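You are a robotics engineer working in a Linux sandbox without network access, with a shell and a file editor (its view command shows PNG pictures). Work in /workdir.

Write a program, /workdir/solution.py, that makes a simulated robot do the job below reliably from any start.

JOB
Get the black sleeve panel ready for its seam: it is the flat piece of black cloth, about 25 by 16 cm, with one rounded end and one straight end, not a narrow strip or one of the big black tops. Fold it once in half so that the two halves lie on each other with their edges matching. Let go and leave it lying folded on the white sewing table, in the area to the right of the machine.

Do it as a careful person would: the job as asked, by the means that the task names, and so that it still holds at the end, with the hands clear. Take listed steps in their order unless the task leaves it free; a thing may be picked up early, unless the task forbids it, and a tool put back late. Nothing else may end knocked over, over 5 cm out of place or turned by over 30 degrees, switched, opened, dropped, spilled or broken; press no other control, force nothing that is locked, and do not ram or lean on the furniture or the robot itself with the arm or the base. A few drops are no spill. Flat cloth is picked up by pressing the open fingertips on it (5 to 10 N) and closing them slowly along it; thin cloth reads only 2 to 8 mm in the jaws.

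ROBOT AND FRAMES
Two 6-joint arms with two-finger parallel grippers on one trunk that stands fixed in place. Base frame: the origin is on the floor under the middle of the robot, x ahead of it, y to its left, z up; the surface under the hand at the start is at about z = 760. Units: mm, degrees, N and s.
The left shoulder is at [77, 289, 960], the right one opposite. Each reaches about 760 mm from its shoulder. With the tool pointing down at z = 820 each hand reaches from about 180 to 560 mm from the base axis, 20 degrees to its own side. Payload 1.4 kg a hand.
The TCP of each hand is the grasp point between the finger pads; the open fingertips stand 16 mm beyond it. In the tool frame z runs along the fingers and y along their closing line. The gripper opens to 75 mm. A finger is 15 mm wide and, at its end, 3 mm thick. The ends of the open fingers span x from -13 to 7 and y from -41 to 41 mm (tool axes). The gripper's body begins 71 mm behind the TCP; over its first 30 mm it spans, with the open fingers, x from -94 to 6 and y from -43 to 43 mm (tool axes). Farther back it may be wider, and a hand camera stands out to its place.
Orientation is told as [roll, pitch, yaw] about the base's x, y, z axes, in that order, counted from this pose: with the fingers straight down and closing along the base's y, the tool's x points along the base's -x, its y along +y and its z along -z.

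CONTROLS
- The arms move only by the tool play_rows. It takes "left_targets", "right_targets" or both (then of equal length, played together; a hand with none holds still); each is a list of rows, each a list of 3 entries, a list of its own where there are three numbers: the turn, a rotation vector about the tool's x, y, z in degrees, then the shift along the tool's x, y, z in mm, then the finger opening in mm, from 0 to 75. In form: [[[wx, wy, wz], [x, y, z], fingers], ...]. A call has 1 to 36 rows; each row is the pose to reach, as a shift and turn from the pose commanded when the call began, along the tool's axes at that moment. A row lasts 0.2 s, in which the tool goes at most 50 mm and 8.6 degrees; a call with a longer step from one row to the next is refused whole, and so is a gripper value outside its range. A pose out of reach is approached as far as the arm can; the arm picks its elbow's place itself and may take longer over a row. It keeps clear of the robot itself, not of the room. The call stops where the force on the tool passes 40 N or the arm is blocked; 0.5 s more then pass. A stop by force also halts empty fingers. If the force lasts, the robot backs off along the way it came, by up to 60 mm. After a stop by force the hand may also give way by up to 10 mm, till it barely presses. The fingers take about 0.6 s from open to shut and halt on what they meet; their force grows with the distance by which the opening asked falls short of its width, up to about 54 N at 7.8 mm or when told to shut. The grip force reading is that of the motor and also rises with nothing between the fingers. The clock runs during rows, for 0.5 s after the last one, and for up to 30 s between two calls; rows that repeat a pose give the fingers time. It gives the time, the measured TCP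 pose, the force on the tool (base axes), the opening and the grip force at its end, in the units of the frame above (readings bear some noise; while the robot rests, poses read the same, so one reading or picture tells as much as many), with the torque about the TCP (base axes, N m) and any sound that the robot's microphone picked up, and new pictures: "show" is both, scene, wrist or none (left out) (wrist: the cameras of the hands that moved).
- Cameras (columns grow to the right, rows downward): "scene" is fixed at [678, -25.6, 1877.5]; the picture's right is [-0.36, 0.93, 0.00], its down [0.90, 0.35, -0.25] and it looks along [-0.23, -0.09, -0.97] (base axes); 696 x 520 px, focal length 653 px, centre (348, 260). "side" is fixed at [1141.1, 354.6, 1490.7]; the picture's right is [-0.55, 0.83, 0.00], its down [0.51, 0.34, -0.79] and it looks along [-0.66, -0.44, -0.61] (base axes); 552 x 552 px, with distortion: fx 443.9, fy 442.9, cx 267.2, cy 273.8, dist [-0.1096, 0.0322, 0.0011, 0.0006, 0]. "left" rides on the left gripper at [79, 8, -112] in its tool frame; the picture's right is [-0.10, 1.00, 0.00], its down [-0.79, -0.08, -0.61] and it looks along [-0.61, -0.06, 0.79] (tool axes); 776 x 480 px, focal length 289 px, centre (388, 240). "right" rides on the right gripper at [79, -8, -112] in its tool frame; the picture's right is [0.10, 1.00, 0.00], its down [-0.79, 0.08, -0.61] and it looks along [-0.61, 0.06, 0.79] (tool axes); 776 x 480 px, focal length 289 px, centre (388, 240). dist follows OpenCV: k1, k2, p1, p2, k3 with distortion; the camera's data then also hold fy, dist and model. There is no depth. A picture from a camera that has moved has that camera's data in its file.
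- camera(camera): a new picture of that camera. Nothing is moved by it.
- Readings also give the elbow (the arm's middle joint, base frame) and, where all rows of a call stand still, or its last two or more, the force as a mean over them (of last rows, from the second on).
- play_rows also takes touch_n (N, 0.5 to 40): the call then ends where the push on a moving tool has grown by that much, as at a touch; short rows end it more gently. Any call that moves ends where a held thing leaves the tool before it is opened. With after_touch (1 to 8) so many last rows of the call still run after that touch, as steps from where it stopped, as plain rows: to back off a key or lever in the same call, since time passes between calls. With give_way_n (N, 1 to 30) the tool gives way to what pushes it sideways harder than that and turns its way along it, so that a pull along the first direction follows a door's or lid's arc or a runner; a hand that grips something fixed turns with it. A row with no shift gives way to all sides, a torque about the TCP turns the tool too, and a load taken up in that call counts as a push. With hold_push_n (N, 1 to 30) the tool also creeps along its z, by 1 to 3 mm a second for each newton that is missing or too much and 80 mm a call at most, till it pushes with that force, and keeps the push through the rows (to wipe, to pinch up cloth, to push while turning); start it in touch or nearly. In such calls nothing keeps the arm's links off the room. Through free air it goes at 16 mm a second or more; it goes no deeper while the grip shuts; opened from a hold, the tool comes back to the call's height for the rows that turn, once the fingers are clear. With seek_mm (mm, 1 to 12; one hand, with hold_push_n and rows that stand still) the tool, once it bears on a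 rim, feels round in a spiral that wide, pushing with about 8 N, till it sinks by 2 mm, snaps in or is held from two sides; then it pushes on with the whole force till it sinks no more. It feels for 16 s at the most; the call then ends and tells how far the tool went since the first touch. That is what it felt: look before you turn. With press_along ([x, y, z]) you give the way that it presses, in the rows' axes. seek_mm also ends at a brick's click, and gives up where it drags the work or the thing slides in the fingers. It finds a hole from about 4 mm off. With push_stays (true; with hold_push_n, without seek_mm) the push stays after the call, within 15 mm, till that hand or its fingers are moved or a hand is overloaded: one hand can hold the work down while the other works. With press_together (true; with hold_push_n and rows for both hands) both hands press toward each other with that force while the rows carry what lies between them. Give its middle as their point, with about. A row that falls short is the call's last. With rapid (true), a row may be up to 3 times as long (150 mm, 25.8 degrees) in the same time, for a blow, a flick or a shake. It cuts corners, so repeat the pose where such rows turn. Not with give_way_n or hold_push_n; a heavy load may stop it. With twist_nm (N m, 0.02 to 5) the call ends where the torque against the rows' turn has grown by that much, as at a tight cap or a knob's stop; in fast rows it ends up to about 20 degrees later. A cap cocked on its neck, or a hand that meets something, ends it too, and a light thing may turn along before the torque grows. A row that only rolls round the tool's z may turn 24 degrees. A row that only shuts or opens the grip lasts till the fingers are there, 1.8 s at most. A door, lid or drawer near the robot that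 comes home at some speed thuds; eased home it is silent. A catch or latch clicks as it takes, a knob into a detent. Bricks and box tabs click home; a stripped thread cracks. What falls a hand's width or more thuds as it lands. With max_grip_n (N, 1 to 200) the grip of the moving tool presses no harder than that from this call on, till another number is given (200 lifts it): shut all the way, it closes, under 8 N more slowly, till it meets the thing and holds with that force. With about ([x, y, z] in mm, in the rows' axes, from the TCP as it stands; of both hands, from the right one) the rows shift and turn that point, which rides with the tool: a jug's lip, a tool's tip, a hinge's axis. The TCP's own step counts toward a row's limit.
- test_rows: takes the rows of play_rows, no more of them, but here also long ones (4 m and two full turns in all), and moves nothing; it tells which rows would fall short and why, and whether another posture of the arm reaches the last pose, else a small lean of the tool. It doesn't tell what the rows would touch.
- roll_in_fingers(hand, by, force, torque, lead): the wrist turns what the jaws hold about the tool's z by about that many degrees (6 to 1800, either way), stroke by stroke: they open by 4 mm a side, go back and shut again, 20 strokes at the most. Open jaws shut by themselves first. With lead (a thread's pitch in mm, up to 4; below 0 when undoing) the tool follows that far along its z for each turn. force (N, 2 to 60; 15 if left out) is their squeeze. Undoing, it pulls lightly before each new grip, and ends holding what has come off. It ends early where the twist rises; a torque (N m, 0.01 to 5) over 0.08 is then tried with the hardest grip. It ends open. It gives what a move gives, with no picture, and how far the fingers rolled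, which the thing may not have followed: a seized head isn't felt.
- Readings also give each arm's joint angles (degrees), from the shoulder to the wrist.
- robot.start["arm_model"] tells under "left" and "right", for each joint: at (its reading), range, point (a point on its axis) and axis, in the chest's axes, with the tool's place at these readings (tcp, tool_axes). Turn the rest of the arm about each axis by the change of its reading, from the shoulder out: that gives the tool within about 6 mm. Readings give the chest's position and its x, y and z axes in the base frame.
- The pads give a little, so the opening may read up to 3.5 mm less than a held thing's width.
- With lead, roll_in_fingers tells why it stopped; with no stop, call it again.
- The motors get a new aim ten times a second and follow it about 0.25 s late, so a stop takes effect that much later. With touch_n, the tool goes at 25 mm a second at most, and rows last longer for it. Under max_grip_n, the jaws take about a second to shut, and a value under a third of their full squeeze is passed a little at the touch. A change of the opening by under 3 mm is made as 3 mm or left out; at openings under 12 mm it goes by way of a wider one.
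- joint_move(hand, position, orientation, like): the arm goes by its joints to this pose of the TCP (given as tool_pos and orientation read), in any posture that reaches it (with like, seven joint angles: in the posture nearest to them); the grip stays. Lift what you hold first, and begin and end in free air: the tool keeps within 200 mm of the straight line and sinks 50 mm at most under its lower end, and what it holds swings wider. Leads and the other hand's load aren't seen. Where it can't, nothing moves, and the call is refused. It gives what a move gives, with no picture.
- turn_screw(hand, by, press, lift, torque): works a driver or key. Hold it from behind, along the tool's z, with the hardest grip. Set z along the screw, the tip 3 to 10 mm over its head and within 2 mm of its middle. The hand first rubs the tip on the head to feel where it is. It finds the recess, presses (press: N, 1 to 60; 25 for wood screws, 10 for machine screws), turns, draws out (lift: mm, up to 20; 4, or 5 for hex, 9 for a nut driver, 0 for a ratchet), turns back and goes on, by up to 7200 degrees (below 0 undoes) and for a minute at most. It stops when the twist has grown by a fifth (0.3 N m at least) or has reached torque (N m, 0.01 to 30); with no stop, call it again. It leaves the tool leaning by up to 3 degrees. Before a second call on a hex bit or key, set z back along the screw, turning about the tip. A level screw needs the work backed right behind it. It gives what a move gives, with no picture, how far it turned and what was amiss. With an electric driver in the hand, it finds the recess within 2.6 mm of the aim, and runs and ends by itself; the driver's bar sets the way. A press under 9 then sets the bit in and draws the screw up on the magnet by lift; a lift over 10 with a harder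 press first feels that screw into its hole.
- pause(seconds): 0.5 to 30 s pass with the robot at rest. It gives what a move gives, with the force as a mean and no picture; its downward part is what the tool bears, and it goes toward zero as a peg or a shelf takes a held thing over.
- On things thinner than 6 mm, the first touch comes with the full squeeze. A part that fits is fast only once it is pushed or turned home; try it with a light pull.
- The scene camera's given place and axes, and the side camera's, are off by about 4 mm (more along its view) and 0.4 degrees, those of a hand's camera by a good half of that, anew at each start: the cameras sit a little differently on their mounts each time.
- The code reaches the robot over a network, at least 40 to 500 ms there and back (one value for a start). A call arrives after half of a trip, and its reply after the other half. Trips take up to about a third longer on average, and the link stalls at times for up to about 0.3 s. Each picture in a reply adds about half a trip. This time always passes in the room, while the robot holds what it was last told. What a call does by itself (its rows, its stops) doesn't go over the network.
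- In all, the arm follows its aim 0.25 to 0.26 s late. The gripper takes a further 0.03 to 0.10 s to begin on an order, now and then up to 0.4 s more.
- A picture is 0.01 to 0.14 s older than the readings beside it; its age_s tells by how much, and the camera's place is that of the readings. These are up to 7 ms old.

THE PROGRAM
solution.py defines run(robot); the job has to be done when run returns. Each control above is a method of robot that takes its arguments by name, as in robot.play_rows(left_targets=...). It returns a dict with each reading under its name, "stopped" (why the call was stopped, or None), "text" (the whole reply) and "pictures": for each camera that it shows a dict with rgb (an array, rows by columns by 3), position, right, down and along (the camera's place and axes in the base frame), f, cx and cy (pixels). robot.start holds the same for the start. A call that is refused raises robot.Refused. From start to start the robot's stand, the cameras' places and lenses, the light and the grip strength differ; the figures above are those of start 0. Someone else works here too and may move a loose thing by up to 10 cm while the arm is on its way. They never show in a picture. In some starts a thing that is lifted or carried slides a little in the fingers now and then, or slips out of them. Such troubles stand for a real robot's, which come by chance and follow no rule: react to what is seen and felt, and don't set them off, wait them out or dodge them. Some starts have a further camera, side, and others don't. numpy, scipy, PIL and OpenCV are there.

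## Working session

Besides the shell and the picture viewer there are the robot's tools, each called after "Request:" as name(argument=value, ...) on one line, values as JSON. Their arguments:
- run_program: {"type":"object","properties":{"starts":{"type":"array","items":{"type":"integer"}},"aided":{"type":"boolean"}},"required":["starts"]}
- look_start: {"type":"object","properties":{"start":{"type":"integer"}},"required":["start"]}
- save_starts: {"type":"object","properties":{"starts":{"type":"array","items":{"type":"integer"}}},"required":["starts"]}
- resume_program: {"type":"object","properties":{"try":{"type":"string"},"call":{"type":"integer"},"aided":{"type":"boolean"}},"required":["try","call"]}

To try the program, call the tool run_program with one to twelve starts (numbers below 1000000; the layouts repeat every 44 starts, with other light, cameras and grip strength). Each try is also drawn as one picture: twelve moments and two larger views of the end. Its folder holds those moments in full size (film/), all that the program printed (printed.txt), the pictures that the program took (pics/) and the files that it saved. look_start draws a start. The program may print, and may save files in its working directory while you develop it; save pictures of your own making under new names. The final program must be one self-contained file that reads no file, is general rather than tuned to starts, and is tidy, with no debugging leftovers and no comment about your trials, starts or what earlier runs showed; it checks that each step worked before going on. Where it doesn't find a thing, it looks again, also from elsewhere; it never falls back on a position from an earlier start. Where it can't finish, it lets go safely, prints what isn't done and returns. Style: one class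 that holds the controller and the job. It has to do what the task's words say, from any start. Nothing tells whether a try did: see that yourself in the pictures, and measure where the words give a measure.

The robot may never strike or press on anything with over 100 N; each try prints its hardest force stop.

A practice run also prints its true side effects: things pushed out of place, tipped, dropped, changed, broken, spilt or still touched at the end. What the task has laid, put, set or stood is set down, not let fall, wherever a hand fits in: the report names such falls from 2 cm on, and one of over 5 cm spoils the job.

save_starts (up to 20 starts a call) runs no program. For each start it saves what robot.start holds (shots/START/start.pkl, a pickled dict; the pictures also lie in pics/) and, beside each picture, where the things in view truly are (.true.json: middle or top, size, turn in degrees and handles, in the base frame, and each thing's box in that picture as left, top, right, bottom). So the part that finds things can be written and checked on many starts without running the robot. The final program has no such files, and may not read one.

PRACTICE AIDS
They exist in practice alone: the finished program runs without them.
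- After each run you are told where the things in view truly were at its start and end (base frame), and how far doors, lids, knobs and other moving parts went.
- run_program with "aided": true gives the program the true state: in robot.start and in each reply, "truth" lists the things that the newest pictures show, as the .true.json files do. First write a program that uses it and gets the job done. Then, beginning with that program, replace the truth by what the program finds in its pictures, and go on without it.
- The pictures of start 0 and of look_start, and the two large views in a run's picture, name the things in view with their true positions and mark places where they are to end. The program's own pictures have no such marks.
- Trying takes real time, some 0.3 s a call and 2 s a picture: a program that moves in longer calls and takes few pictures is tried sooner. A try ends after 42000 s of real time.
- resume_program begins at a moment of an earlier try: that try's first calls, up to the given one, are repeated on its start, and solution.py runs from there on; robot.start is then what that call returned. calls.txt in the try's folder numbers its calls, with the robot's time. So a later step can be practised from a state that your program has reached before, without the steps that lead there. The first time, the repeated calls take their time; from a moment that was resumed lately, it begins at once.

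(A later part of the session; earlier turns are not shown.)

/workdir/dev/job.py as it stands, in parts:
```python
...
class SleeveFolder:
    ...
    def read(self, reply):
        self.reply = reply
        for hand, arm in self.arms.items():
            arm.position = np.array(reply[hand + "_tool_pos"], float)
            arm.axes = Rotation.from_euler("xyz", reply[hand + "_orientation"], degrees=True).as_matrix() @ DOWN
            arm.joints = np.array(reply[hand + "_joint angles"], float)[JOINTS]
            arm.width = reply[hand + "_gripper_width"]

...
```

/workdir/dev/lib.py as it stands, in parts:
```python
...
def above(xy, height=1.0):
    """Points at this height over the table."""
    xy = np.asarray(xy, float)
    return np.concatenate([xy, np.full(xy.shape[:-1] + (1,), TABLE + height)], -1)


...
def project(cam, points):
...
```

Request:
run_program(starts=[2107,31408,77113,150914,264415,390816,512217,634118,758919,881720])

```text
start 2107: the program ran to its end; ended at 51 s after 34 calls; force stops 0; side effects: none; picture: runs/021_start2107/film.png
truly, at the start (base frame, mm): cut sleeve panel middle [430.0, -20.0, 761.0], its own corners [[364.0, -132.0, 761.0], [495.0, -131.0, 761.0], [509.0, 43.0, 761.0], [356.0, 50.0, 761.0]], 100% lying open; sewing table wing top [570.0, -20.0, 760.0], turned -90.0 degrees; feather trim middle [438.0, 280.0, 761.0], its own corners [[420.0, 409.0, 761.0], [420.0, 151.0, 761.0], [450.0, 149.0, 761.0], [450.0, 411.0, 761.0]], 100% lying open; feather trim middle [508.0, 275.0, 761.0], its own corners [[495.0, 401.0, 761.0], [500.0, 148.0, 761.0], [530.0, 152.0, 761.0], [525.0, 399.0, 761.0]], 100% lying open; lint brush middle [630.0, 207.0, 765.0], turned -82.0 degrees; handwheel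 middle [515.0, 458.0, 910.0], turned to 0.0 degrees (shut 0.0, open 360.0); empty bobbin middle [594.0, 380.0, 768.0], turned -90.0 degrees; bobbin middle [624.0, 346.0, 768.0], turned -90.0 degrees; bobbin tray middle [610.0, 380.0, 767.0], turned -90.0 degrees; empty bobbin middle [594.0, 414.0, 768.0], turned -90.0 degrees
truly, at the end (base frame, mm): cut sleeve panel middle [459.0, -24.0, 763.0], its own corners [[428.0, -135.0, 761.0], [433.0, -131.0, 769.0], [429.0, 39.0, 769.0], [429.0, 48.0, 761.0]], 53% lying open; sewing table wing top [570.0, -20.0, 760.0], turned -90.0 degrees; handwheel middle [515.0, 458.0, 910.0], turned to 0.0 degrees (shut 0.0, open 360.0); feather trim middle [438.0, 280.0, 761.0], its own corners [[420.0, 409.0, 761.0], [420.0, 151.0, 761.0], [450.0, 149.0, 761.0], [450.0, 411.0, 761.0]], 100% lying open; iron heat dial middle [575.0, -420.0, 848.0], turned to 0.0 degrees (shut 0.0, open 270.0); feather trim middle [508.0, 275.0, 761.0], its own corners [[495.0, 401.0, 761.0], [500.0, 148.0, 761.0], [530.0, 152.0, 761.0], [525.0, 399.0, 761.0]], 100% lying open; iron middle [560.0, -420.0, 845.0], turned 0.0 degrees; silicone iron rest middle [560.0, -420.0, 764.0], turned -90.0 degrees; empty bobbin middle [594.0, 414.0, 768.0], turned -90.0 degrees; empty bobbin middle [594.0, 380.0, 768.0], turned -90.0 degrees
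truly, parts that move: handwheel turns from 0 (shut) to 360 (open) degrees: 0 at the start, 0 to 0 on the way, 0 at the end; iron heat dial turns from 0 (shut) to 270 (open) degrees: 0 at the start, 0 to 0 on the way, 0 at the end; side table isolator turns from 0 (shut) to 90 (open) degrees: 90 at the start, 90 to 90 on the way, 90 at the end
The sleeve panel lies folded in half on the table.

start 31408: the program ran to its end; ended at 55 s after 36 calls; force stops 0; side effects: none; picture: runs/021_start31408/film.png
truly, at the start (base frame, mm): cut sleeve panel middle [430.0, -20.0, 761.0], its own corners [[364.0, -132.0, 761.0], [495.0, -131.0, 761.0], [509.0, 43.0, 761.0], [356.0, 50.0, 761.0]], 100% lying open; sewing table wing top [570.0, -20.0, 760.0], turned -90.0 degrees; feather trim middle [438.0, 280.0, 761.0], its own corners [[420.0, 409.0, 761.0], [420.0, 151.0, 761.0], [450.0, 149.0, 761.0], [450.0, 411.0, 761.0]], 100% lying open; feather trim middle [508.0, 275.0, 761.0], its own corners [[495.0, 401.0, 761.0], [500.0, 148.0, 761.0], [530.0, 152.0, 761.0], [525.0, 399.0, 761.0]], 100% lying open; handwheel middle [515.0, 458.0, 910.0], turned to 0.0 degrees (shut 0.0, open 360.0); iron heat dial middle [575.0, -420.0, 848.0], turned to 0.0 degrees (shut 0.0, open 270.0); iron cord middle [621.0, -326.0, 769.0]; lint brush middle [630.0, 207.0, 765.0], turned -82.0 degrees; iron middle [560.0, -420.0, 845.0], turned 0.0 degrees; silicone iron rest middle [560.0, -420.0, 764.0], turned -90.0 degrees; empty bobbin middle [594.0, 380.0, 768.0], turned -90.0 degrees
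truly, at the end (base frame, mm): cut sleeve panel middle [456.0, -21.0, 763.0], its own corners [[428.0, -131.0, 761.0], [433.0, -128.0, 769.0], [424.0, 41.0, 769.0], [428.0, 51.0, 761.0]], 51% lying open; sewing table wing top [570.0, -20.0, 760.0], turned -90.0 degrees; handwheel middle [515.0, 458.0, 910.0], turned to 0.0 degrees (shut 0.0, open 360.0); feather trim middle [438.0, 280.0, 761.0], its own corners [[420.0, 409.0, 761.0], [420.0, 151.0, 761.0], [450.0, 149.0, 761.0], [450.0, 411.0, 761.0]], 100% lying open; bobbin winder latch middle [520.0, 570.0, 993.0], turned to 0.0 degrees (shut 0.0, open 26.0); winder spindle middle [515.0, 600.0, 985.0], turned to 0.0 degrees (shut 0.0, open 360.0); iron heat dial middle [575.0, -420.0, 848.0], turned to 0.0 degrees (shut 0.0, open 270.0); feather trim middle [508.0, 275.0, 761.0], its own corners [[495.0, 401.0, 761.0], [500.0, 148.0, 761.0], [530.0, 152.0, 761.0], [525.0, 399.0, 761.0]], 100% lying open; iron middle [560.0, -420.0, 845.0], turned 0.0 degrees; silicone iron rest middle [560.0, -420.0, 764.0], turned -90.0 degrees; empty bobbin middle [594.0, 414.0, 768.0], turned -90.0 degrees; empty bobbin middle [594.0, 380.0, 768.0], turned -90.0 degrees; feather trim middle [451.0, 732.0, 762.0], its own corners [[415.0, 772.0, 763.0], [408.0, 635.0, 761.0], [546.0, 745.0, 763.0], [538.0, 754.0, 763.0]], 100% lying open
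truly, parts that move: handwheel turns from 0 (shut) to 360 (open) degrees: 0 at the start, 0 to 0 on the way, 0 at the end; iron heat dial turns from 0 (shut) to 270 (open) degrees: 0 at the start, 0 to 0 on the way, 0 at the end; reverse lever turns from 0 (shut) to 24 (open) degrees: -0 at the start, -0 to -0 on the way, -0 at the end; stitch length dial turns from -90 (shut) to 90 (open) degrees: 0 at the start, 0 to 0 on the way, 0 at the end; bobbin winder latch turns from 0 (shut) to 26 (open) degrees: 0 at the start, 0 to 0 on the way, 0 at the end; winder spindle turns from 0 (shut) to 360 (open) degrees: 0 at the start, 0 to 0 on the way, 0 at the end; side table isolator turns from 0 (shut) to 90 (open) degrees: 90 at the start, 90 to 90 on the way, 90 at the end
The sleeve panel lies folded in half on the table.

start 77113: the program ran to its end; ended at 50 s after 32 calls; force stops 0; side effects: none; picture: runs/021_start77113/film.png
truly, at the start (base frame, mm): cut sleeve panel middle [480.0, -20.0, 761.0], its own corners [[414.0, -132.0, 761.0], [545.0, -131.0, 761.0], [559.0, 43.0, 761.0], [406.0, 50.0, 761.0]], 100% lying open; sewing table wing top [620.0, -20.0, 760.0], turned -90.0 degrees; feather trim middle [488.0, 280.0, 761.0], its own corners [[470.0, 409.0, 761.0], [470.0, 151.0, 761.0], [500.0, 149.0, 761.0], [500.0, 411.0, 761.0]], 100% lying open; feather trim middle [558.0, 275.0, 761.0], its own corners [[545.0, 401.0, 761.0], [550.0, 148.0, 761.0], [580.0, 152.0, 761.0], [575.0, 399.0, 761.0]], 100% lying open; iron heat dial middle [625.0, -420.0, 848.0], turned to 0.0 degrees (shut 0.0, open 270.0); iron middle [610.0, -420.0, 845.0], turned 0.0 degrees; iron cord middle [671.0, -326.0, 769.0]; silicone iron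 rest middle [610.0, -420.0, 764.0], turned -90.0 degrees; handwheel middle [565.0, 458.0, 910.0], turned to 0.0 degrees (shut 0.0, open 360.0); lint brush middle [680.0, 207.0, 765.0], turned -82.0 degrees
truly, at the end (base frame, mm): cut sleeve panel middle [504.0, -23.0, 763.0], its own corners [[479.0, -134.0, 761.0], [486.0, -130.0, 770.0], [473.0, 38.0, 769.0], [471.0, 48.0, 761.0]], 52% lying open; sewing table wing top [620.0, -20.0, 760.0], turned -90.0 degrees; reverse lever middle [481.0, 550.0, 816.0], turned to -0.0 degrees (shut 0.0, open 24.0); handwheel middle [565.0, 458.0, 910.0], turned to 0.0 degrees (shut 0.0, open 360.0); feather trim middle [488.0, 280.0, 761.0], its own corners [[470.0, 409.0, 761.0], [470.0, 151.0, 761.0], [500.0, 149.0, 761.0], [500.0, 411.0, 761.0]], 100% lying open; feather trim middle [558.0, 275.0, 761.0], its own corners [[545.0, 401.0, 761.0], [550.0, 148.0, 761.0], [580.0, 152.0, 761.0], [575.0, 399.0, 761.0]], 100% lying open; iron heat dial middle [625.0, -420.0, 848.0], turned to 0.0 degrees (shut 0.0, open 270.0); iron middle [610.0, -420.0, 845.0], turned 0.0 degrees; silicone iron rest middle [610.0, -420.0, 764.0], turned -90.0 degrees
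truly, parts that move: iron heat dial turns from 0 (shut) to 270 (open) degrees: 0 at the start, 0 to 0 on the way, 0 at the end; handwheel turns from 0 (shut) to 360 (open) degrees: 0 at the start, 0 to 0 on the way, 0 at the end; reverse lever turns from 0 (shut) to 24 (open) degrees: -0 at the start, -0 to -0 on the way, -0 at the end; stitch length dial turns from -90 (shut) to 90 (open) degrees: 0 at the start, 0 to 0 on the way, 0 at the end; side table isolator turns from 0 (shut) to 90 (open) degrees: 90 at the start, 90 to 90 on the way, 90 at the end
The sleeve panel lies folded in half on the table.

start 150914: the program ran to its end; ended at 62 s after 32 calls; force stops 0; side effects: none; picture: runs/021_start150914/film.png
truly, at the start (base frame, mm): cut sleeve panel middle [430.0, -20.0, 761.0], its own corners [[364.0, -132.0, 761.0], [495.0, -131.0, 761.0], [509.0, 43.0, 761.0], [356.0, 50.0, 761.0]], 100% lying open; sewing table wing top [570.0, -20.0, 760.0], turned -90.0 degrees; feather trim middle [438.0, 280.0, 761.0], its own corners [[420.0, 409.0, 761.0], [420.0, 151.0, 761.0], [450.0, 149.0, 761.0], [450.0, 411.0, 761.0]], 100% lying open; feather trim middle [508.0, 275.0, 761.0], its own corners [[495.0, 401.0, 761.0], [500.0, 148.0, 761.0], [530.0, 152.0, 761.0], [525.0, 399.0, 761.0]], 100% lying open; handwheel middle [515.0, 458.0, 910.0], turned to 0.0 degrees (shut 0.0, open 360.0); lint brush middle [630.0, 207.0, 765.0], turned -82.0 degrees; empty bobbin middle [594.0, 380.0, 768.0], turned -90.0 degrees; bobbin middle [624.0, 346.0, 768.0], turned -90.0 degrees; bobbin tray middle [610.0, 380.0, 767.0], turned -90.0 degrees; empty bobbin middle [594.0, 414.0, 768.0], turned -90.0 degrees; reverse lever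 middle [431.0, 550.0, 816.0], turned to -0.0 degrees (shut 0.0, open 24.0); bobbin middle [627.0, 410.0, 768.0], turned -90.0 degrees; bobbin winder latch middle [520.0, 570.0, 993.0], turned to 0.0 degrees (shut 0.0, open 26.0); iron heat dial middle [575.0, -420.0, 848.0], turned to 0.0 degrees (shut 0.0, open 270.0); iron cord middle [621.0, -326.0, 769.0]; sewing machine plug middle [776.0, 240.0, 812.0], turned -90.0 degrees
truly, at the end (base frame, mm): cut sleeve panel middle [458.0, -22.0, 763.0], its own corners [[430.0, -132.0, 761.0], [436.0, -130.0, 769.0], [427.0, 40.0, 769.0], [428.0, 50.0, 761.0]], 54% lying open; sewing table wing top [570.0, -20.0, 760.0], turned -90.0 degrees; handwheel middle [515.0, 458.0, 910.0], turned to 0.0 degrees (shut 0.0, open 360.0); feather trim middle [438.0, 280.0, 761.0], its own corners [[420.0, 409.0, 761.0], [420.0, 151.0, 761.0], [450.0, 149.0, 761.0], [450.0, 411.0, 761.0]], 100% lying open; bobbin winder latch middle [520.0, 570.0, 993.0], turned to 0.0 degrees (shut 0.0, open 26.0); iron heat dial middle [575.0, -420.0, 848.0], turned to 0.0 degrees (shut 0.0, open 270.0); feather trim middle [508.0, 275.0, 761.0], its own corners [[495.0, 401.0, 761.0], [500.0, 148.0, 761.0], [530.0, 152.0, 761.0], [525.0, 399.0, 761.0]], 100% lying open; iron middle [560.0, -420.0, 845.0], turned 0.0 degrees; silicone iron rest middle [560.0, -420.0, 764.0], turned -90.0 degrees; empty bobbin middle [594.0, 414.0, 768.0], turned -90.0 degrees; empty bobbin middle [594.0, 380.0, 768.0], turned -90.0 degrees; bobbin tray middle [610.0, 380.0, 767.0], turned -90.0 degrees
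truly, parts that move: handwheel turns from 0 (shut) to 360 (open) degrees: 0 at the start, 0 to 0 on the way, 0 at the end; reverse lever turns from 0 (shut) to 24 (open) degrees: -0 at the start, -0 to -0 on the way, -0 at the end; bobbin winder latch turns from 0 (shut) to 26 (open) degrees: 0 at the start, 0 to 0 on the way, 0 at the end; iron heat dial turns from 0 (shut) to 270 (open) degrees: 0 at the start, 0 to 0 on the way, 0 at the end; side table isolator turns from 0 (shut) to 90 (open) degrees: 90 at the start, 90 to 90 on the way, 90 at the end
The sleeve panel lies folded in half on the table.

start 264415: the program ran to its end; ended at 64 s after 35 calls; force stops 0; side effects: none; picture: runs/021_start264415/film.png
truly, at the start (base frame, mm): cut sleeve panel middle [480.0, -20.0, 761.0], its own corners [[414.0, -132.0, 761.0], [545.0, -131.0, 761.0], [559.0, 43.0, 761.0], [406.0, 50.0, 761.0]], 100% lying open; sewing table wing top [620.0, -20.0, 760.0], turned -90.0 degrees; table drawer middle [342.0, -50.0, 636.0], slid to 0.0 (shut 0.0, open 280.0); iron heat dial middle [625.0, -420.0, 848.0], turned to 0.0 degrees (shut 0.0, open 270.0); feather trim middle [488.0, 280.0, 761.0], its own corners [[470.0, 409.0, 761.0], [470.0, 151.0, 761.0], [500.0, 149.0, 761.0], [500.0, 411.0, 761.0]], 100% lying open; iron cord middle [671.0, -326.0, 769.0]; iron middle [610.0, -420.0, 845.0], turned 0.0 degrees; silicone iron rest middle [610.0, -420.0, 764.0], turned -90.0 degrees; feather trim middle [558.0, 275.0, 761.0], its own corners [[545.0, 401.0, 761.0], [550.0, 148.0, 761.0], [580.0, 152.0, 761.0], [575.0, 399.0, 761.0]], 100% lying open
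truly, at the end (base frame, mm): cut sleeve panel middle [502.0, -23.0, 763.0], its own corners [[469.0, -132.0, 761.0], [473.0, -128.0, 770.0], [475.0, 42.0, 768.0], [475.0, 50.0, 761.0]], 53% lying open; sewing table wing top [620.0, -20.0, 760.0], turned -90.0 degrees; reverse lever middle [481.0, 550.0, 816.0], turned to -0.0 degrees (shut 0.0, open 24.0); handwheel middle [565.0, 458.0, 910.0], turned to 0.0 degrees (shut 0.0, open 360.0); feather trim middle [488.0, 280.0, 761.0], its own corners [[470.0, 409.0, 761.0], [470.0, 151.0, 761.0], [500.0, 149.0, 761.0], [500.0, 411.0, 761.0]], 100% lying open; feather trim middle [558.0, 275.0, 761.0], its own corners [[545.0, 401.0, 761.0], [550.0, 148.0, 761.0], [580.0, 152.0, 761.0], [575.0, 399.0, 761.0]], 100% lying open; iron heat dial middle [625.0, -420.0, 848.0], turned to 0.0 degrees (shut 0.0, open 270.0); iron middle [610.0, -420.0, 845.0], turned 0.0 degrees; silicone iron rest middle [610.0, -420.0, 764.0], turned -90.0 degrees
truly, parts that move: table drawer slides from 0 (shut) to 280 (open) mm: 0 at the start, 0 to 0 on the way, 0 at the end; iron heat dial turns from 0 (shut) to 270 (open) degrees: 0 at the start, 0 to 0 on the way, 0 at the end; reverse lever turns from 0 (shut) to 24 (open) degrees: -0 at the start, -0 to -0 on the way, -0 at the end; stitch length dial turns from -90 (shut) to 90 (open) degrees: 0 at the start, 0 to 0 on the way, 0 at the end; handwheel turns from 0 (shut) to 360 (open) degrees: 0 at the start, 0 to 0 on the way, 0 at the end; side table isolator turns from 0 (shut) to 90 (open) degrees: 90 at the start, 90 to 90 on the way, 90 at the end
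The sleeve panel lies folded in half on the table.

start 390816: the program ran to its end; ended at 53 s after 33 calls; force stops 0; side effects: none; picture: runs/021_start390816/film.png
truly, at the start (base frame, mm): cut sleeve panel middle [430.0, -20.0, 761.0], its own corners [[364.0, -132.0, 761.0], [495.0, -131.0, 761.0], [509.0, 43.0, 761.0], [356.0, 50.0, 761.0]], 100% lying open; sewing table wing top [570.0, -20.0, 760.0], turned -90.0 degrees; feather trim middle [438.0, 280.0, 761.0], its own corners [[420.0, 409.0, 761.0], [420.0, 151.0, 761.0], [450.0, 149.0, 761.0], [450.0, 411.0, 761.0]], 100% lying open; feather trim middle [508.0, 275.0, 761.0], its own corners [[495.0, 401.0, 761.0], [500.0, 148.0, 761.0], [530.0, 152.0, 761.0], [525.0, 399.0, 761.0]], 100% lying open; iron cord middle [621.0, -326.0, 769.0]; iron heat dial middle [575.0, -420.0, 848.0], turned to 0.0 degrees (shut 0.0, open 270.0); iron middle [560.0, -420.0, 845.0], turned 0.0 degrees; silicone iron rest middle [560.0, -420.0, 764.0], turned -90.0 degrees; handwheel middle [515.0, 458.0, 910.0], turned to 0.0 degrees (shut 0.0, open 360.0); lint brush middle [630.0, 207.0, 765.0], turned -82.0 degrees; empty bobbin middle [594.0, 380.0, 768.0], turned -90.0 degrees; bobbin middle [624.0, 346.0, 768.0], turned -90.0 degrees; bobbin tray middle [610.0, 380.0, 767.0], turned -90.0 degrees; empty bobbin middle [594.0, 414.0, 768.0], turned -90.0 degrees; thread cone middle [790.0, -75.0, 817.0], turned -90.0 degrees; reverse lever middle [431.0, 550.0, 816.0], turned to -0.0 degrees (shut 0.0, open 24.0)
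truly, at the end (base frame, mm): cut sleeve panel middle [455.0, -26.0, 763.0], its own corners [[425.0, -136.0, 761.0], [431.0, -132.0, 769.0], [428.0, 37.0, 769.0], [425.0, 46.0, 761.0]], 53% lying open; sewing table wing top [570.0, -20.0, 760.0], turned -90.0 degrees; handwheel middle [515.0, 458.0, 910.0], turned to 0.0 degrees (shut 0.0, open 360.0); feather trim middle [438.0, 280.0, 761.0], its own corners [[420.0, 409.0, 761.0], [420.0, 151.0, 761.0], [450.0, 149.0, 761.0], [450.0, 411.0, 761.0]], 100% lying open; bobbin winder latch middle [520.0, 570.0, 993.0], turned to 0.0 degrees (shut 0.0, open 26.0); winder spindle middle [515.0, 600.0, 985.0], turned to 0.0 degrees (shut 0.0, open 360.0); iron heat dial middle [575.0, -420.0, 848.0], turned to 0.0 degrees (shut 0.0, open 270.0); feather trim middle [508.0, 275.0, 761.0], its own corners [[495.0, 401.0, 761.0], [500.0, 148.0, 761.0], [530.0, 152.0, 761.0], [525.0, 399.0, 761.0]], 100% lying open; iron middle [560.0, -420.0, 845.0], turned 0.0 degrees; silicone iron rest middle [560.0, -420.0, 764.0], turned -90.0 degrees; empty bobbin middle [594.0, 414.0, 768.0], turned -90.0 degrees; empty bobbin middle [594.0, 380.0, 768.0], turned -90.0 degrees; feather trim middle [451.0, 732.0, 762.0], its own corners [[415.0, 772.0, 763.0], [408.0, 635.0, 761.0], [546.0, 745.0, 763.0], [538.0, 754.0, 763.0]], 100% lying open; bobbin tray middle [610.0, 380.0, 767.0], turned -90.0 degrees
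truly, parts that move: iron heat dial turns from 0 (shut) to 270 (open) degrees: 0 at the start, 0 to 0 on the way, 0 at the end; handwheel turns from 0 (shut) to 360 (open) degrees: 0 at the start, 0 to 0 on the way, 0 at the end; reverse lever turns from 0 (shut) to 24 (open) degrees: -0 at the start, -0 to -0 on the way, -0 at the end; bobbin winder latch turns from 0 (shut) to 26 (open) degrees: 0 at the start, 0 to 0 on the way, 0 at the end; winder spindle turns from 0 (shut) to 360 (open) degrees: 0 at the start, 0 to 0 on the way, 0 at the end; side table isolator turns from 0 (shut) to 90 (open) degrees: 90 at the start, 90 to 90 on the way, 90 at the end
The sleeve panel lies folded in half on the table.

start 512217: the program ran to its end; ended at 90 s after 61 calls; force stops 0; side effects: none; picture: runs/021_start512217/film.png
truly, at the start (base frame, mm): cut sleeve panel middle [480.0, -20.0, 761.0], its own corners [[414.0, -132.0, 761.0], [545.0, -131.0, 761.0], [559.0, 43.0, 761.0], [406.0, 51.0, 761.0]], 100% lying open; sewing table wing top [620.0, -20.0, 760.0], turned -90.0 degrees; feather trim middle [488.0, 280.0, 761.0], its own corners [[470.0, 409.0, 761.0], [470.0, 151.0, 761.0], [500.0, 149.0, 761.0], [500.0, 411.0, 761.0]], 100% lying open; iron heat dial middle [625.0, -420.0, 848.0], turned to 0.0 degrees (shut 0.0, open 270.0); iron cord middle [671.0, -326.0, 769.0]; iron middle [610.0, -420.0, 845.0], turned 0.0 degrees; silicone iron rest middle [610.0, -420.0, 764.0], turned -90.0 degrees; feather trim middle [558.0, 275.0, 761.0], its own corners [[545.0, 401.0, 761.0], [550.0, 148.0, 761.0], [580.0, 152.0, 761.0], [575.0, 399.0, 761.0]], 100% lying open; handwheel middle [565.0, 458.0, 910.0], turned to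 0.0 degrees (shut 0.0, open 360.0)
truly, at the end (base frame, mm): cut sleeve panel middle [503.0, -18.0, 763.0], its own corners [[475.0, -127.0, 761.0], [481.0, -124.0, 769.0], [464.0, 45.0, 763.0], [475.0, 55.0, 761.0]], 53% lying open; sewing table wing top [620.0, -20.0, 760.0], turned -90.0 degrees; handwheel middle [565.0, 458.0, 910.0], turned to 0.0 degrees (shut 0.0, open 360.0); feather trim middle [488.0, 280.0, 761.0], its own corners [[470.0, 409.0, 761.0], [470.0, 151.0, 761.0], [500.0, 149.0, 761.0], [500.0, 411.0, 761.0]], 100% lying open; bobbin winder latch middle [569.0, 570.0, 993.0], turned to 0.0 degrees (shut 0.0, open 26.0); winder spindle middle [565.0, 600.0, 985.0], turned to 0.0 degrees (shut 0.0, open 360.0); feather trim middle [558.0, 275.0, 761.0], its own corners [[545.0, 401.0, 761.0], [550.0, 148.0, 761.0], [580.0, 152.0, 761.0], [575.0, 399.0, 761.0]], 100% lying open; iron heat dial middle [625.0, -420.0, 848.0], turned to 0.0 degrees (shut 0.0, open 270.0); silicone iron rest middle [610.0, -420.0, 764.0], turned -90.0 degrees; iron middle [610.0, -420.0, 845.0], turned 0.0 degrees
truly, parts that move: iron heat dial turns from 0 (shut) to 270 (open) degrees: 0 at the start, 0 to 0 on the way, 0 at the end; handwheel turns from 0 (shut) to 360 (open) degrees: 0 at the start, 0 to 0 on the way, 0 at the end; reverse lever turns from 0 (shut) to 24 (open) degrees: -0 at the start, -0 to -0 on the way, -0 at the end; stitch length dial turns from -90 (shut) to 90 (open) degrees: 0 at the start, 0 to 0 on the way, 0 at the end; bobbin winder latch turns from 0 (shut) to 26 (open) degrees: 0 at the start, 0 to 0 on the way, 0 at the end; winder spindle turns from 0 (shut) to 360 (open) degrees: 0 at the start, 0 to 0 on the way,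 0 at the end; side table isolator turns from 0 (shut) to 90 (open) degrees: 90 at the start, 90 to 90 on the way, 90 at the end
The sleeve panel lies folded in half on the table.

start 634118: the program ran to its end; ended at 60 s after 34 calls; force stops 0; side effects: none; picture: runs/021_start634118/film.png
truly, at the start (base frame, mm): cut sleeve panel middle [430.0, -20.0, 761.0], its own corners [[364.0, -132.0, 761.0], [495.0, -131.0, 761.0], [509.0, 43.0, 761.0], [356.0, 51.0, 761.0]], 100% lying open; sewing table wing top [570.0, -20.0, 760.0], turned -90.0 degrees; feather trim middle [438.0, 280.0, 761.0], its own corners [[420.0, 409.0, 761.0], [420.0, 151.0, 761.0], [450.0, 149.0, 761.0], [450.0, 411.0, 761.0]], 100% lying open; feather trim middle [508.0, 275.0, 761.0], its own corners [[495.0, 401.0, 761.0], [500.0, 148.0, 761.0], [530.0, 152.0, 761.0], [525.0, 399.0, 761.0]], 100% lying open; iron cord middle [621.0, -326.0, 769.0]; iron heat dial middle [575.0, -420.0, 848.0], turned to 0.0 degrees (shut 0.0, open 270.0); iron middle [560.0, -420.0, 845.0], turned 0.0 degrees; silicone iron rest middle [560.0, -420.0, 764.0], turned -90.0 degrees; lint brush middle [630.0, 207.0, 765.0], turned -82.0 degrees; handwheel middle [515.0, 458.0, 910.0], turned to 0.0 degrees (shut 0.0, open 360.0); thread cone middle [790.0, -75.0, 817.0], turned -90.0 degrees; empty bobbin middle [594.0, 380.0, 768.0], turned -90.0 degrees; bobbin middle [624.0, 346.0, 768.0], turned -90.0 degrees; thread cone middle [785.0, 15.0, 817.0], turned -90.0 degrees; mug middle [795.0, -180.0, 807.0], turned 110.0 degrees
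truly, at the end (base frame, mm): cut sleeve panel middle [455.0, -34.0, 763.0], its own corners [[423.0, -145.0, 761.0], [426.0, -139.0, 770.0], [426.0, 29.0, 771.0], [424.0, 37.0, 761.0]], 53% lying open; sewing table wing top [570.0, -20.0, 760.0], turned -90.0 degrees; handwheel middle [515.0, 458.0, 910.0], turned to 0.0 degrees (shut 0.0, open 360.0); feather trim middle [438.0, 280.0, 761.0], its own corners [[420.0, 409.0, 761.0], [420.0, 151.0, 761.0], [450.0, 149.0, 761.0], [450.0, 411.0, 761.0]], 100% lying open; iron heat dial middle [575.0, -420.0, 848.0], turned to 0.0 degrees (shut 0.0, open 270.0); feather trim middle [508.0, 275.0, 761.0], its own corners [[495.0, 401.0, 761.0], [500.0, 148.0, 761.0], [530.0, 152.0, 761.0], [525.0, 399.0, 761.0]], 100% lying open; iron middle [560.0, -420.0, 845.0], turned 0.0 degrees; silicone iron rest middle [560.0, -420.0, 764.0], turned -90.0 degrees; empty bobbin middle [594.0, 414.0, 768.0], turned -90.0 degrees; empty bobbin middle [594.0, 380.0, 768.0], turned -90.0 degrees; bobbin tray middle [610.0, 380.0, 767.0], turned -90.0 degrees
truly, parts that move: iron heat dial turns from 0 (shut) to 270 (open) degrees: 0 at the start, 0 to 0 on the way, 0 at the end; handwheel turns from 0 (shut) to 360 (open) degrees: 0 at the start, 0 to 0 on the way, 0 at the end; side table isolator turns from 0 (shut) to 90 (open) degrees: 90 at the start, 90 to 90 on the way, 90 at the end
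The sleeve panel lies folded in half on the table.

start 758919: the program ran to its end; ended at 54 s after 35 calls; force stops 0; side effects: none; picture: runs/021_start758919/film.png
truly, at the start (base frame, mm): cut sleeve panel middle [480.0, -20.0, 761.0], its own corners [[414.0, -132.0, 761.0], [545.0, -131.0, 761.0], [559.0, 43.0, 761.0], [406.0, 50.0, 761.0]], 100% lying open; sewing table wing top [620.0, -20.0, 760.0], turned -90.0 degrees; table drawer middle [342.0, -50.0, 636.0], slid to 0.0 (shut 0.0, open 280.0); feather trim middle [488.0, 280.0, 761.0], its own corners [[470.0, 409.0, 761.0], [470.0, 151.0, 761.0], [500.0, 149.0, 761.0], [500.0, 411.0, 761.0]], 100% lying open; feather trim middle [558.0, 275.0, 761.0], its own corners [[545.0, 401.0, 761.0], [550.0, 148.0, 761.0], [580.0, 152.0, 761.0], [575.0, 399.0, 761.0]], 100% lying open; iron cord middle [671.0, -326.0, 769.0]; iron heat dial middle [625.0, -420.0, 848.0], turned to 0.0 degrees (shut 0.0, open 270.0); iron middle [610.0, -420.0, 845.0], turned 0.0 degrees; silicone iron rest middle [610.0, -420.0, 764.0], turned -90.0 degrees; lint brush middle [680.0, 207.0, 765.0], turned -82.0 degrees; handwheel middle [565.0, 458.0, 910.0], turned to 0.0 degrees (shut 0.0, open 360.0)
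truly, at the end (base frame, mm): cut sleeve panel middle [506.0, -26.0, 763.0], its own corners [[473.0, -136.0, 761.0], [482.0, -132.0, 769.0], [477.0, 38.0, 770.0], [476.0, 46.0, 761.0]], 54% lying open; sewing table wing top [620.0, -20.0, 760.0], turned -90.0 degrees; power switch middle [501.0, 542.0, 936.0], turned to 14.0 degrees (shut -14.0, open 14.0); reverse lever middle [481.0, 550.0, 816.0], turned to -0.0 degrees (shut 0.0, open 24.0); needle lamp button middle [502.0, 576.0, 936.0], slid to -0.0 (shut 0.0, open 3.0); stitch length dial middle [503.0, 570.0, 858.0], turned to 0.0 degrees (shut -90.0, open 90.0); sew button middle [502.0, 605.0, 936.0], slid to -0.0 (shut 0.0, open 3.0); handwheel middle [565.0, 458.0, 910.0], turned to 0.0 degrees (shut 0.0, open 360.0); feather trim middle [488.0, 280.0, 761.0], its own corners [[470.0, 409.0, 761.0], [470.0, 151.0, 761.0], [500.0, 149.0, 761.0], [500.0, 411.0, 761.0]], 100% lying open; bobbin winder latch middle [570.0, 570.0, 993.0], turned to 0.0 degrees (shut 0.0, open 26.0); winder spindle middle [565.0, 600.0, 985.0], turned to 0.0 degrees (shut 0.0, open 360.0); feather trim middle [558.0, 275.0, 761.0], its own corners [[545.0, 401.0, 761.0], [550.0, 148.0, 761.0], [580.0, 152.0, 761.0], [575.0, 399.0, 761.0]], 100% lying open; iron heat dial middle [625.0, -420.0, 848.0], turned to 0.0 degrees (shut 0.0, open 270.0); silicone iron rest middle [610.0, -420.0, 764.0], turned -90.0 degrees; iron middle [610.0, -420.0, 845.0], turned 0.0 degrees
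truly, parts that move: table drawer slides from 0 (shut) to 280 (open) mm: 0 at the start, 0 to 0 on the way, 0 at the end; iron heat dial turns from 0 (shut) to 270 (open) degrees: 0 at the start, 0 to 0 on the way, 0 at the end; handwheel turns from 0 (shut) to 360 (open) degrees: 0 at the start, 0 to 0 on the way, 0 at the end; power switch turns from -14 (shut) to 14 (open) degrees: 14 at the start, 14 to 14 on the way, 14 at the end; reverse lever turns from 0 (shut) to 24 (open) degrees: -0 at the start, -0 to -0 on the way, -0 at the end; needle lamp button slides from 0 (shut) to 3 (open) mm: -0 at the start, -0 to -0 on the way, -0 at the end; stitch length dial turns from -90 (shut) to 90 (open) degrees: 0 at the start, 0 to 0 on the way, 0 at the end; sew button slides from 0 (shut) to 3 (open) mm: -0 at the start, -0 to -0 on the way, -0 at the end
The sleeve panel lies folded in half on the table.

start 881720: the program ran to its end; ended at 54 s after 35 calls; force stops 0; side effects: none; picture: runs/021_start881720/film.png
truly, at the start (base frame, mm): cut sleeve panel middle [480.0, -20.0, 761.0], its own corners [[414.0, -132.0, 761.0], [545.0, -131.0, 761.0], [559.0, 43.0, 761.0], [406.0, 50.0, 761.0]], 100% lying open; sewing table wing top [620.0, -20.0, 760.0], turned -90.0 degrees; feather trim middle [488.0, 280.0, 761.0], its own corners [[470.0, 409.0, 761.0], [470.0, 151.0, 761.0], [500.0, 149.0, 761.0], [500.0, 411.0, 761.0]], 100% lying open; feather trim middle [558.0, 275.0, 761.0], its own corners [[545.0, 401.0, 761.0], [550.0, 148.0, 761.0], [580.0, 152.0, 761.0], [575.0, 399.0, 761.0]], 100% lying open; handwheel middle [565.0, 458.0, 910.0], turned to 0.0 degrees (shut 0.0, open 360.0); lint brush middle [680.0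, 207.0, 765.0], turned -82.0 degrees; iron heat dial middle [625.0, -420.0, 848.0], turned to 0.0 degrees (shut 0.0, open 270.0)
truly, at the end (base frame, mm): cut sleeve panel middle [507.0, -27.0, 763.0], its own corners [[481.0, -138.0, 761.0], [488.0, -134.0, 770.0], [476.0, 36.0, 769.0], [476.0, 44.0, 761.0]], 55% lying open; sewing table wing top [620.0, -20.0, 760.0], turned -90.0 degrees; handwheel middle [565.0, 458.0, 910.0], turned to 0.0 degrees (shut 0.0, open 360.0); feather trim middle [488.0, 280.0, 761.0], its own corners [[470.0, 409.0, 761.0], [470.0, 151.0, 761.0], [500.0, 149.0, 761.0], [500.0, 411.0, 761.0]], 100% lying open; bobbin winder latch middle [570.0, 570.0, 993.0], turned to 0.0 degrees (shut 0.0, open 26.0); winder spindle middle [565.0, 600.0, 985.0], turned to 0.0 degrees (shut 0.0, open 360.0); feather trim middle [558.0, 275.0, 761.0], its own corners [[545.0, 401.0, 761.0], [550.0, 148.0, 761.0], [580.0, 152.0, 761.0], [575.0, 399.0, 761.0]], 100% lying open; iron heat dial middle [625.0, -420.0, 848.0], turned to 0.0 degrees (shut 0.0, open 270.0); iron middle [610.0, -420.0, 845.0], turned 0.0 degrees; silicone iron rest middle [610.0, -420.0, 764.0], turned -90.0 degrees
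truly, parts that move: handwheel turns from 0 (shut) to 360 (open) degrees: 0 at the start, 0 to 0 on the way, 0 at the end; iron heat dial turns from 0 (shut) to 270 (open) degrees: 0 at the start, 0 to 0 on the way, 0 at the end; reverse lever turns from 0 (shut) to 24 (open) degrees: -0 at the start, -0 to -0 on the way, -0 at the end; stitch length dial turns from -90 (shut) to 90 (open) degrees: 0 at the start, 0 to 0 on the way, 0 at the end; bobbin winder latch turns from 0 (shut) to 26 (open) degrees: 0 at the start, 0 to 0 on the way, 0 at the end; winder spindle turns from 0 (shut) to 360 (open) degrees: 0 at the start, 0 to 0 on the way, 0 at the end; side table isolator turns from 0 (shut) to 90 (open) degrees: 90 at the start, 90 to 90 on the way, 90 at the end
The sleeve panel lies folded in half on the table.
```

```bash
cd /workdir/dev && cat > t21.py <<'E'
import glob,json,re,cv2,numpy as np
exec(open('lib.py').read())
tiles=[]
for d in sorted(glob.glob('/workdir/runs/02[01]_*')):
    f=sorted(glob.glob(d+'/pics/*_scene.png'))[-1]; cam=json.load(open(f[:-3]+'json'))
    cam['rgb']=cv2.imread(f)[:,:,::-1]
    g=np.moveaxis(np.mgrid[620:360:-1,160:-240:-1],0,-1).astype(float)
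    uv=project(cam,above(g)).astype(np.float32)
    im=cv2.remap(np.ascontiguousarray(cam['rgb'][:,:,::-1]),uv[...,0],uv[...,1],cv2.INTER_CUBIC)
    im=(255*(im/255.)**0.6).astype(np.uint8)
    cv2.putText(im,d.split('_')[-1],(5,18),0,0.6,(0,0,255),2); tiles.append(im)
cv2.imwrite('m21.png',np.vstack([np.hstack(tiles[i:i+4]) for i in range(0,16,4)]))
E
python3 t21.py; cut -d' ' -f4 ../runs/021_start512217/calls.txt | uniq -c | tr -s ' \n' ' '; diff <(cat lib.py; echo; cat job.py; printf '\n\ndef run(robot):\n    SleeveFolder(robot).run()\n') ../solution.py && echo same
```

```text
 1 play_rows 1 camera 1 play_rows 1 pause 3 camera 1 play_rows 1 pause 2 camera 2 play_rows 1 camera 1 play_rows 1 pause 2 camera 1 play_rows 1 pause 2 camera 5 play_rows 1 camera 1 play_rows 1 pause 3 camera 1 play_rows 1 pause 2 camera 1 play_rows 1 pause 2 camera 1 play_rows 1 pause 2 camera 15 play_rows 1 camera same
```

View /workdir/dev/m21.png

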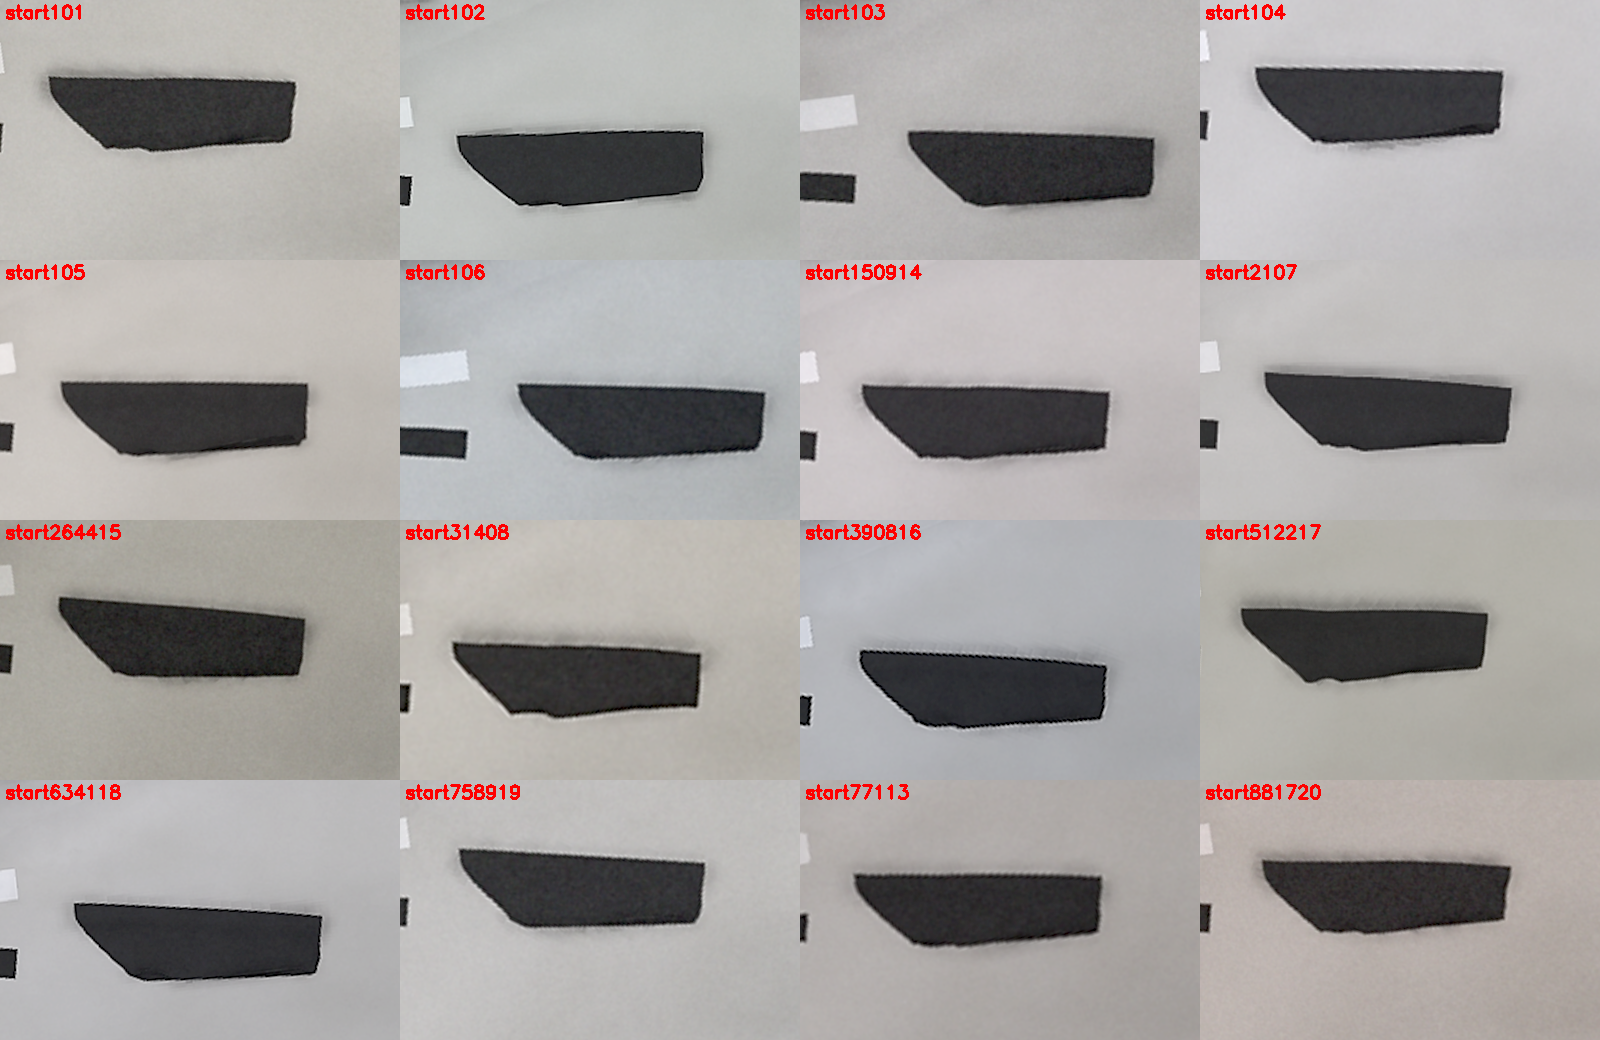

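View /workdir/runs/021_start512217/film.png

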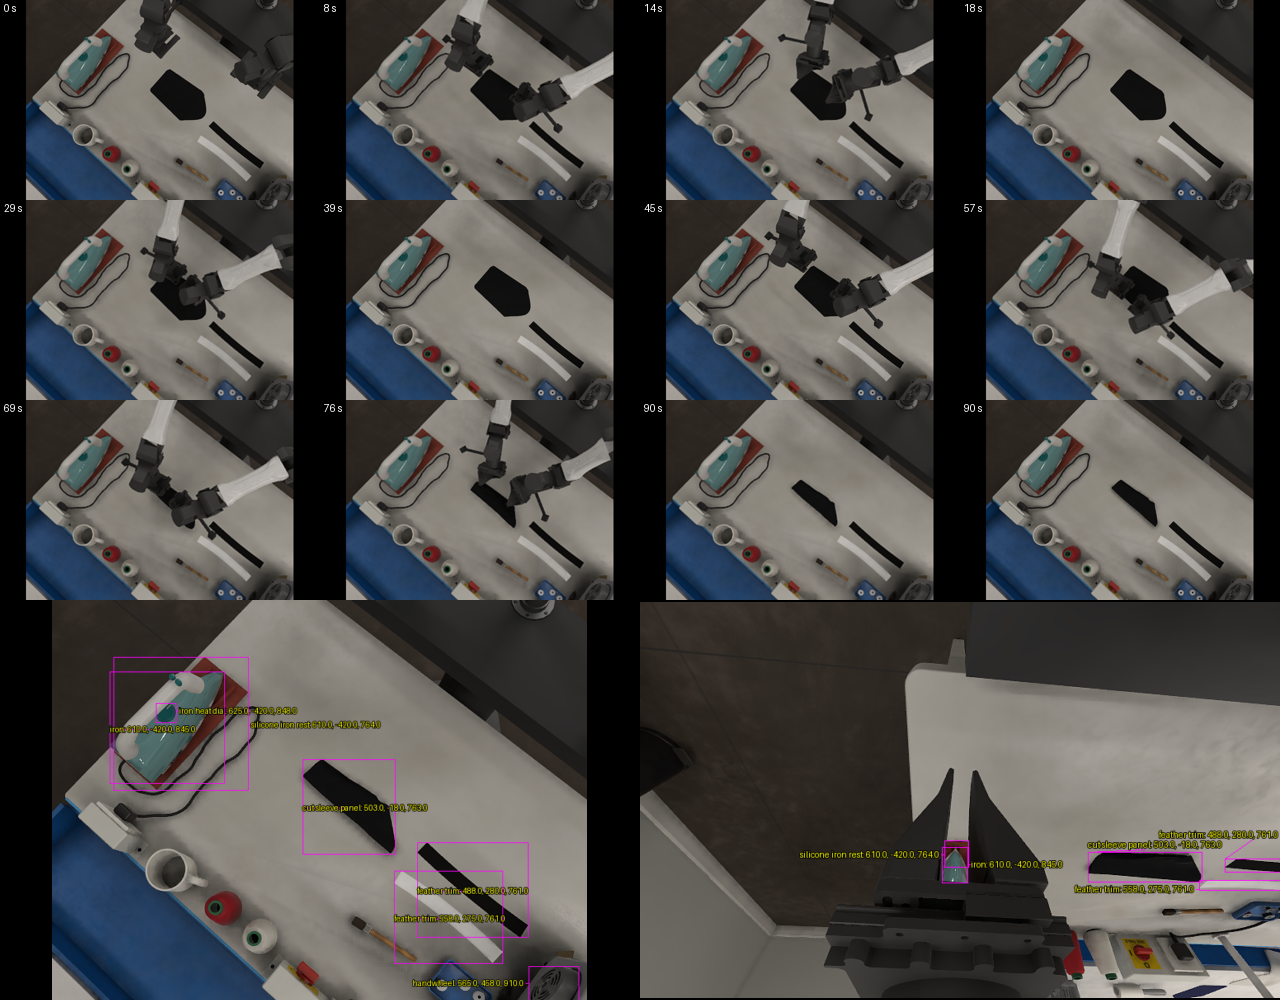

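```bash
cd /workdir && python3 - <<'E'
import ast,re,collections
s=open('solution.py').read(); t=ast.parse(s)
words=collections.Counter(re.findall(r'[A-Za-z_]\w*',s))
names={n.name for n in ast.walk(t) if isinstance(n,(ast.FunctionDef,ast.ClassDef))}|{n.id for n in ast.walk(t) if isinstance(n,ast.Name) and isinstance(n.ctx,ast.Store)}|{a.asname or a.name for n in ast.walk(t) if isinstance(n,(ast.Import,ast.ImportFrom)) for a in n.names}
print('used once only:',[n for n in names if words[n]<2])
print('classes:',[n.name for n in t.body if isinstance(n,ast.ClassDef)])
E
grep -n "print(\|import " solution.py; grep -n -i "trial\|truth\|debug\|aided" solution.py
```

```text
used once only: ['__init__']
classes: ['Setback', 'SleeveFolder']
10:from types import SimpleNamespace
12:import cv2
13:import numpy as np
14:from scipy import ndimage
15:from scipy.optimize import least_squares
16:from scipy.spatial import cKDTree
17:from scipy.spatial.transform import Rotation
778:                    print("The sleeve panel lies folded in half on the table.")
785:        print(f"Not done: the sleeve panel is not folded in half ({trouble}).")
```

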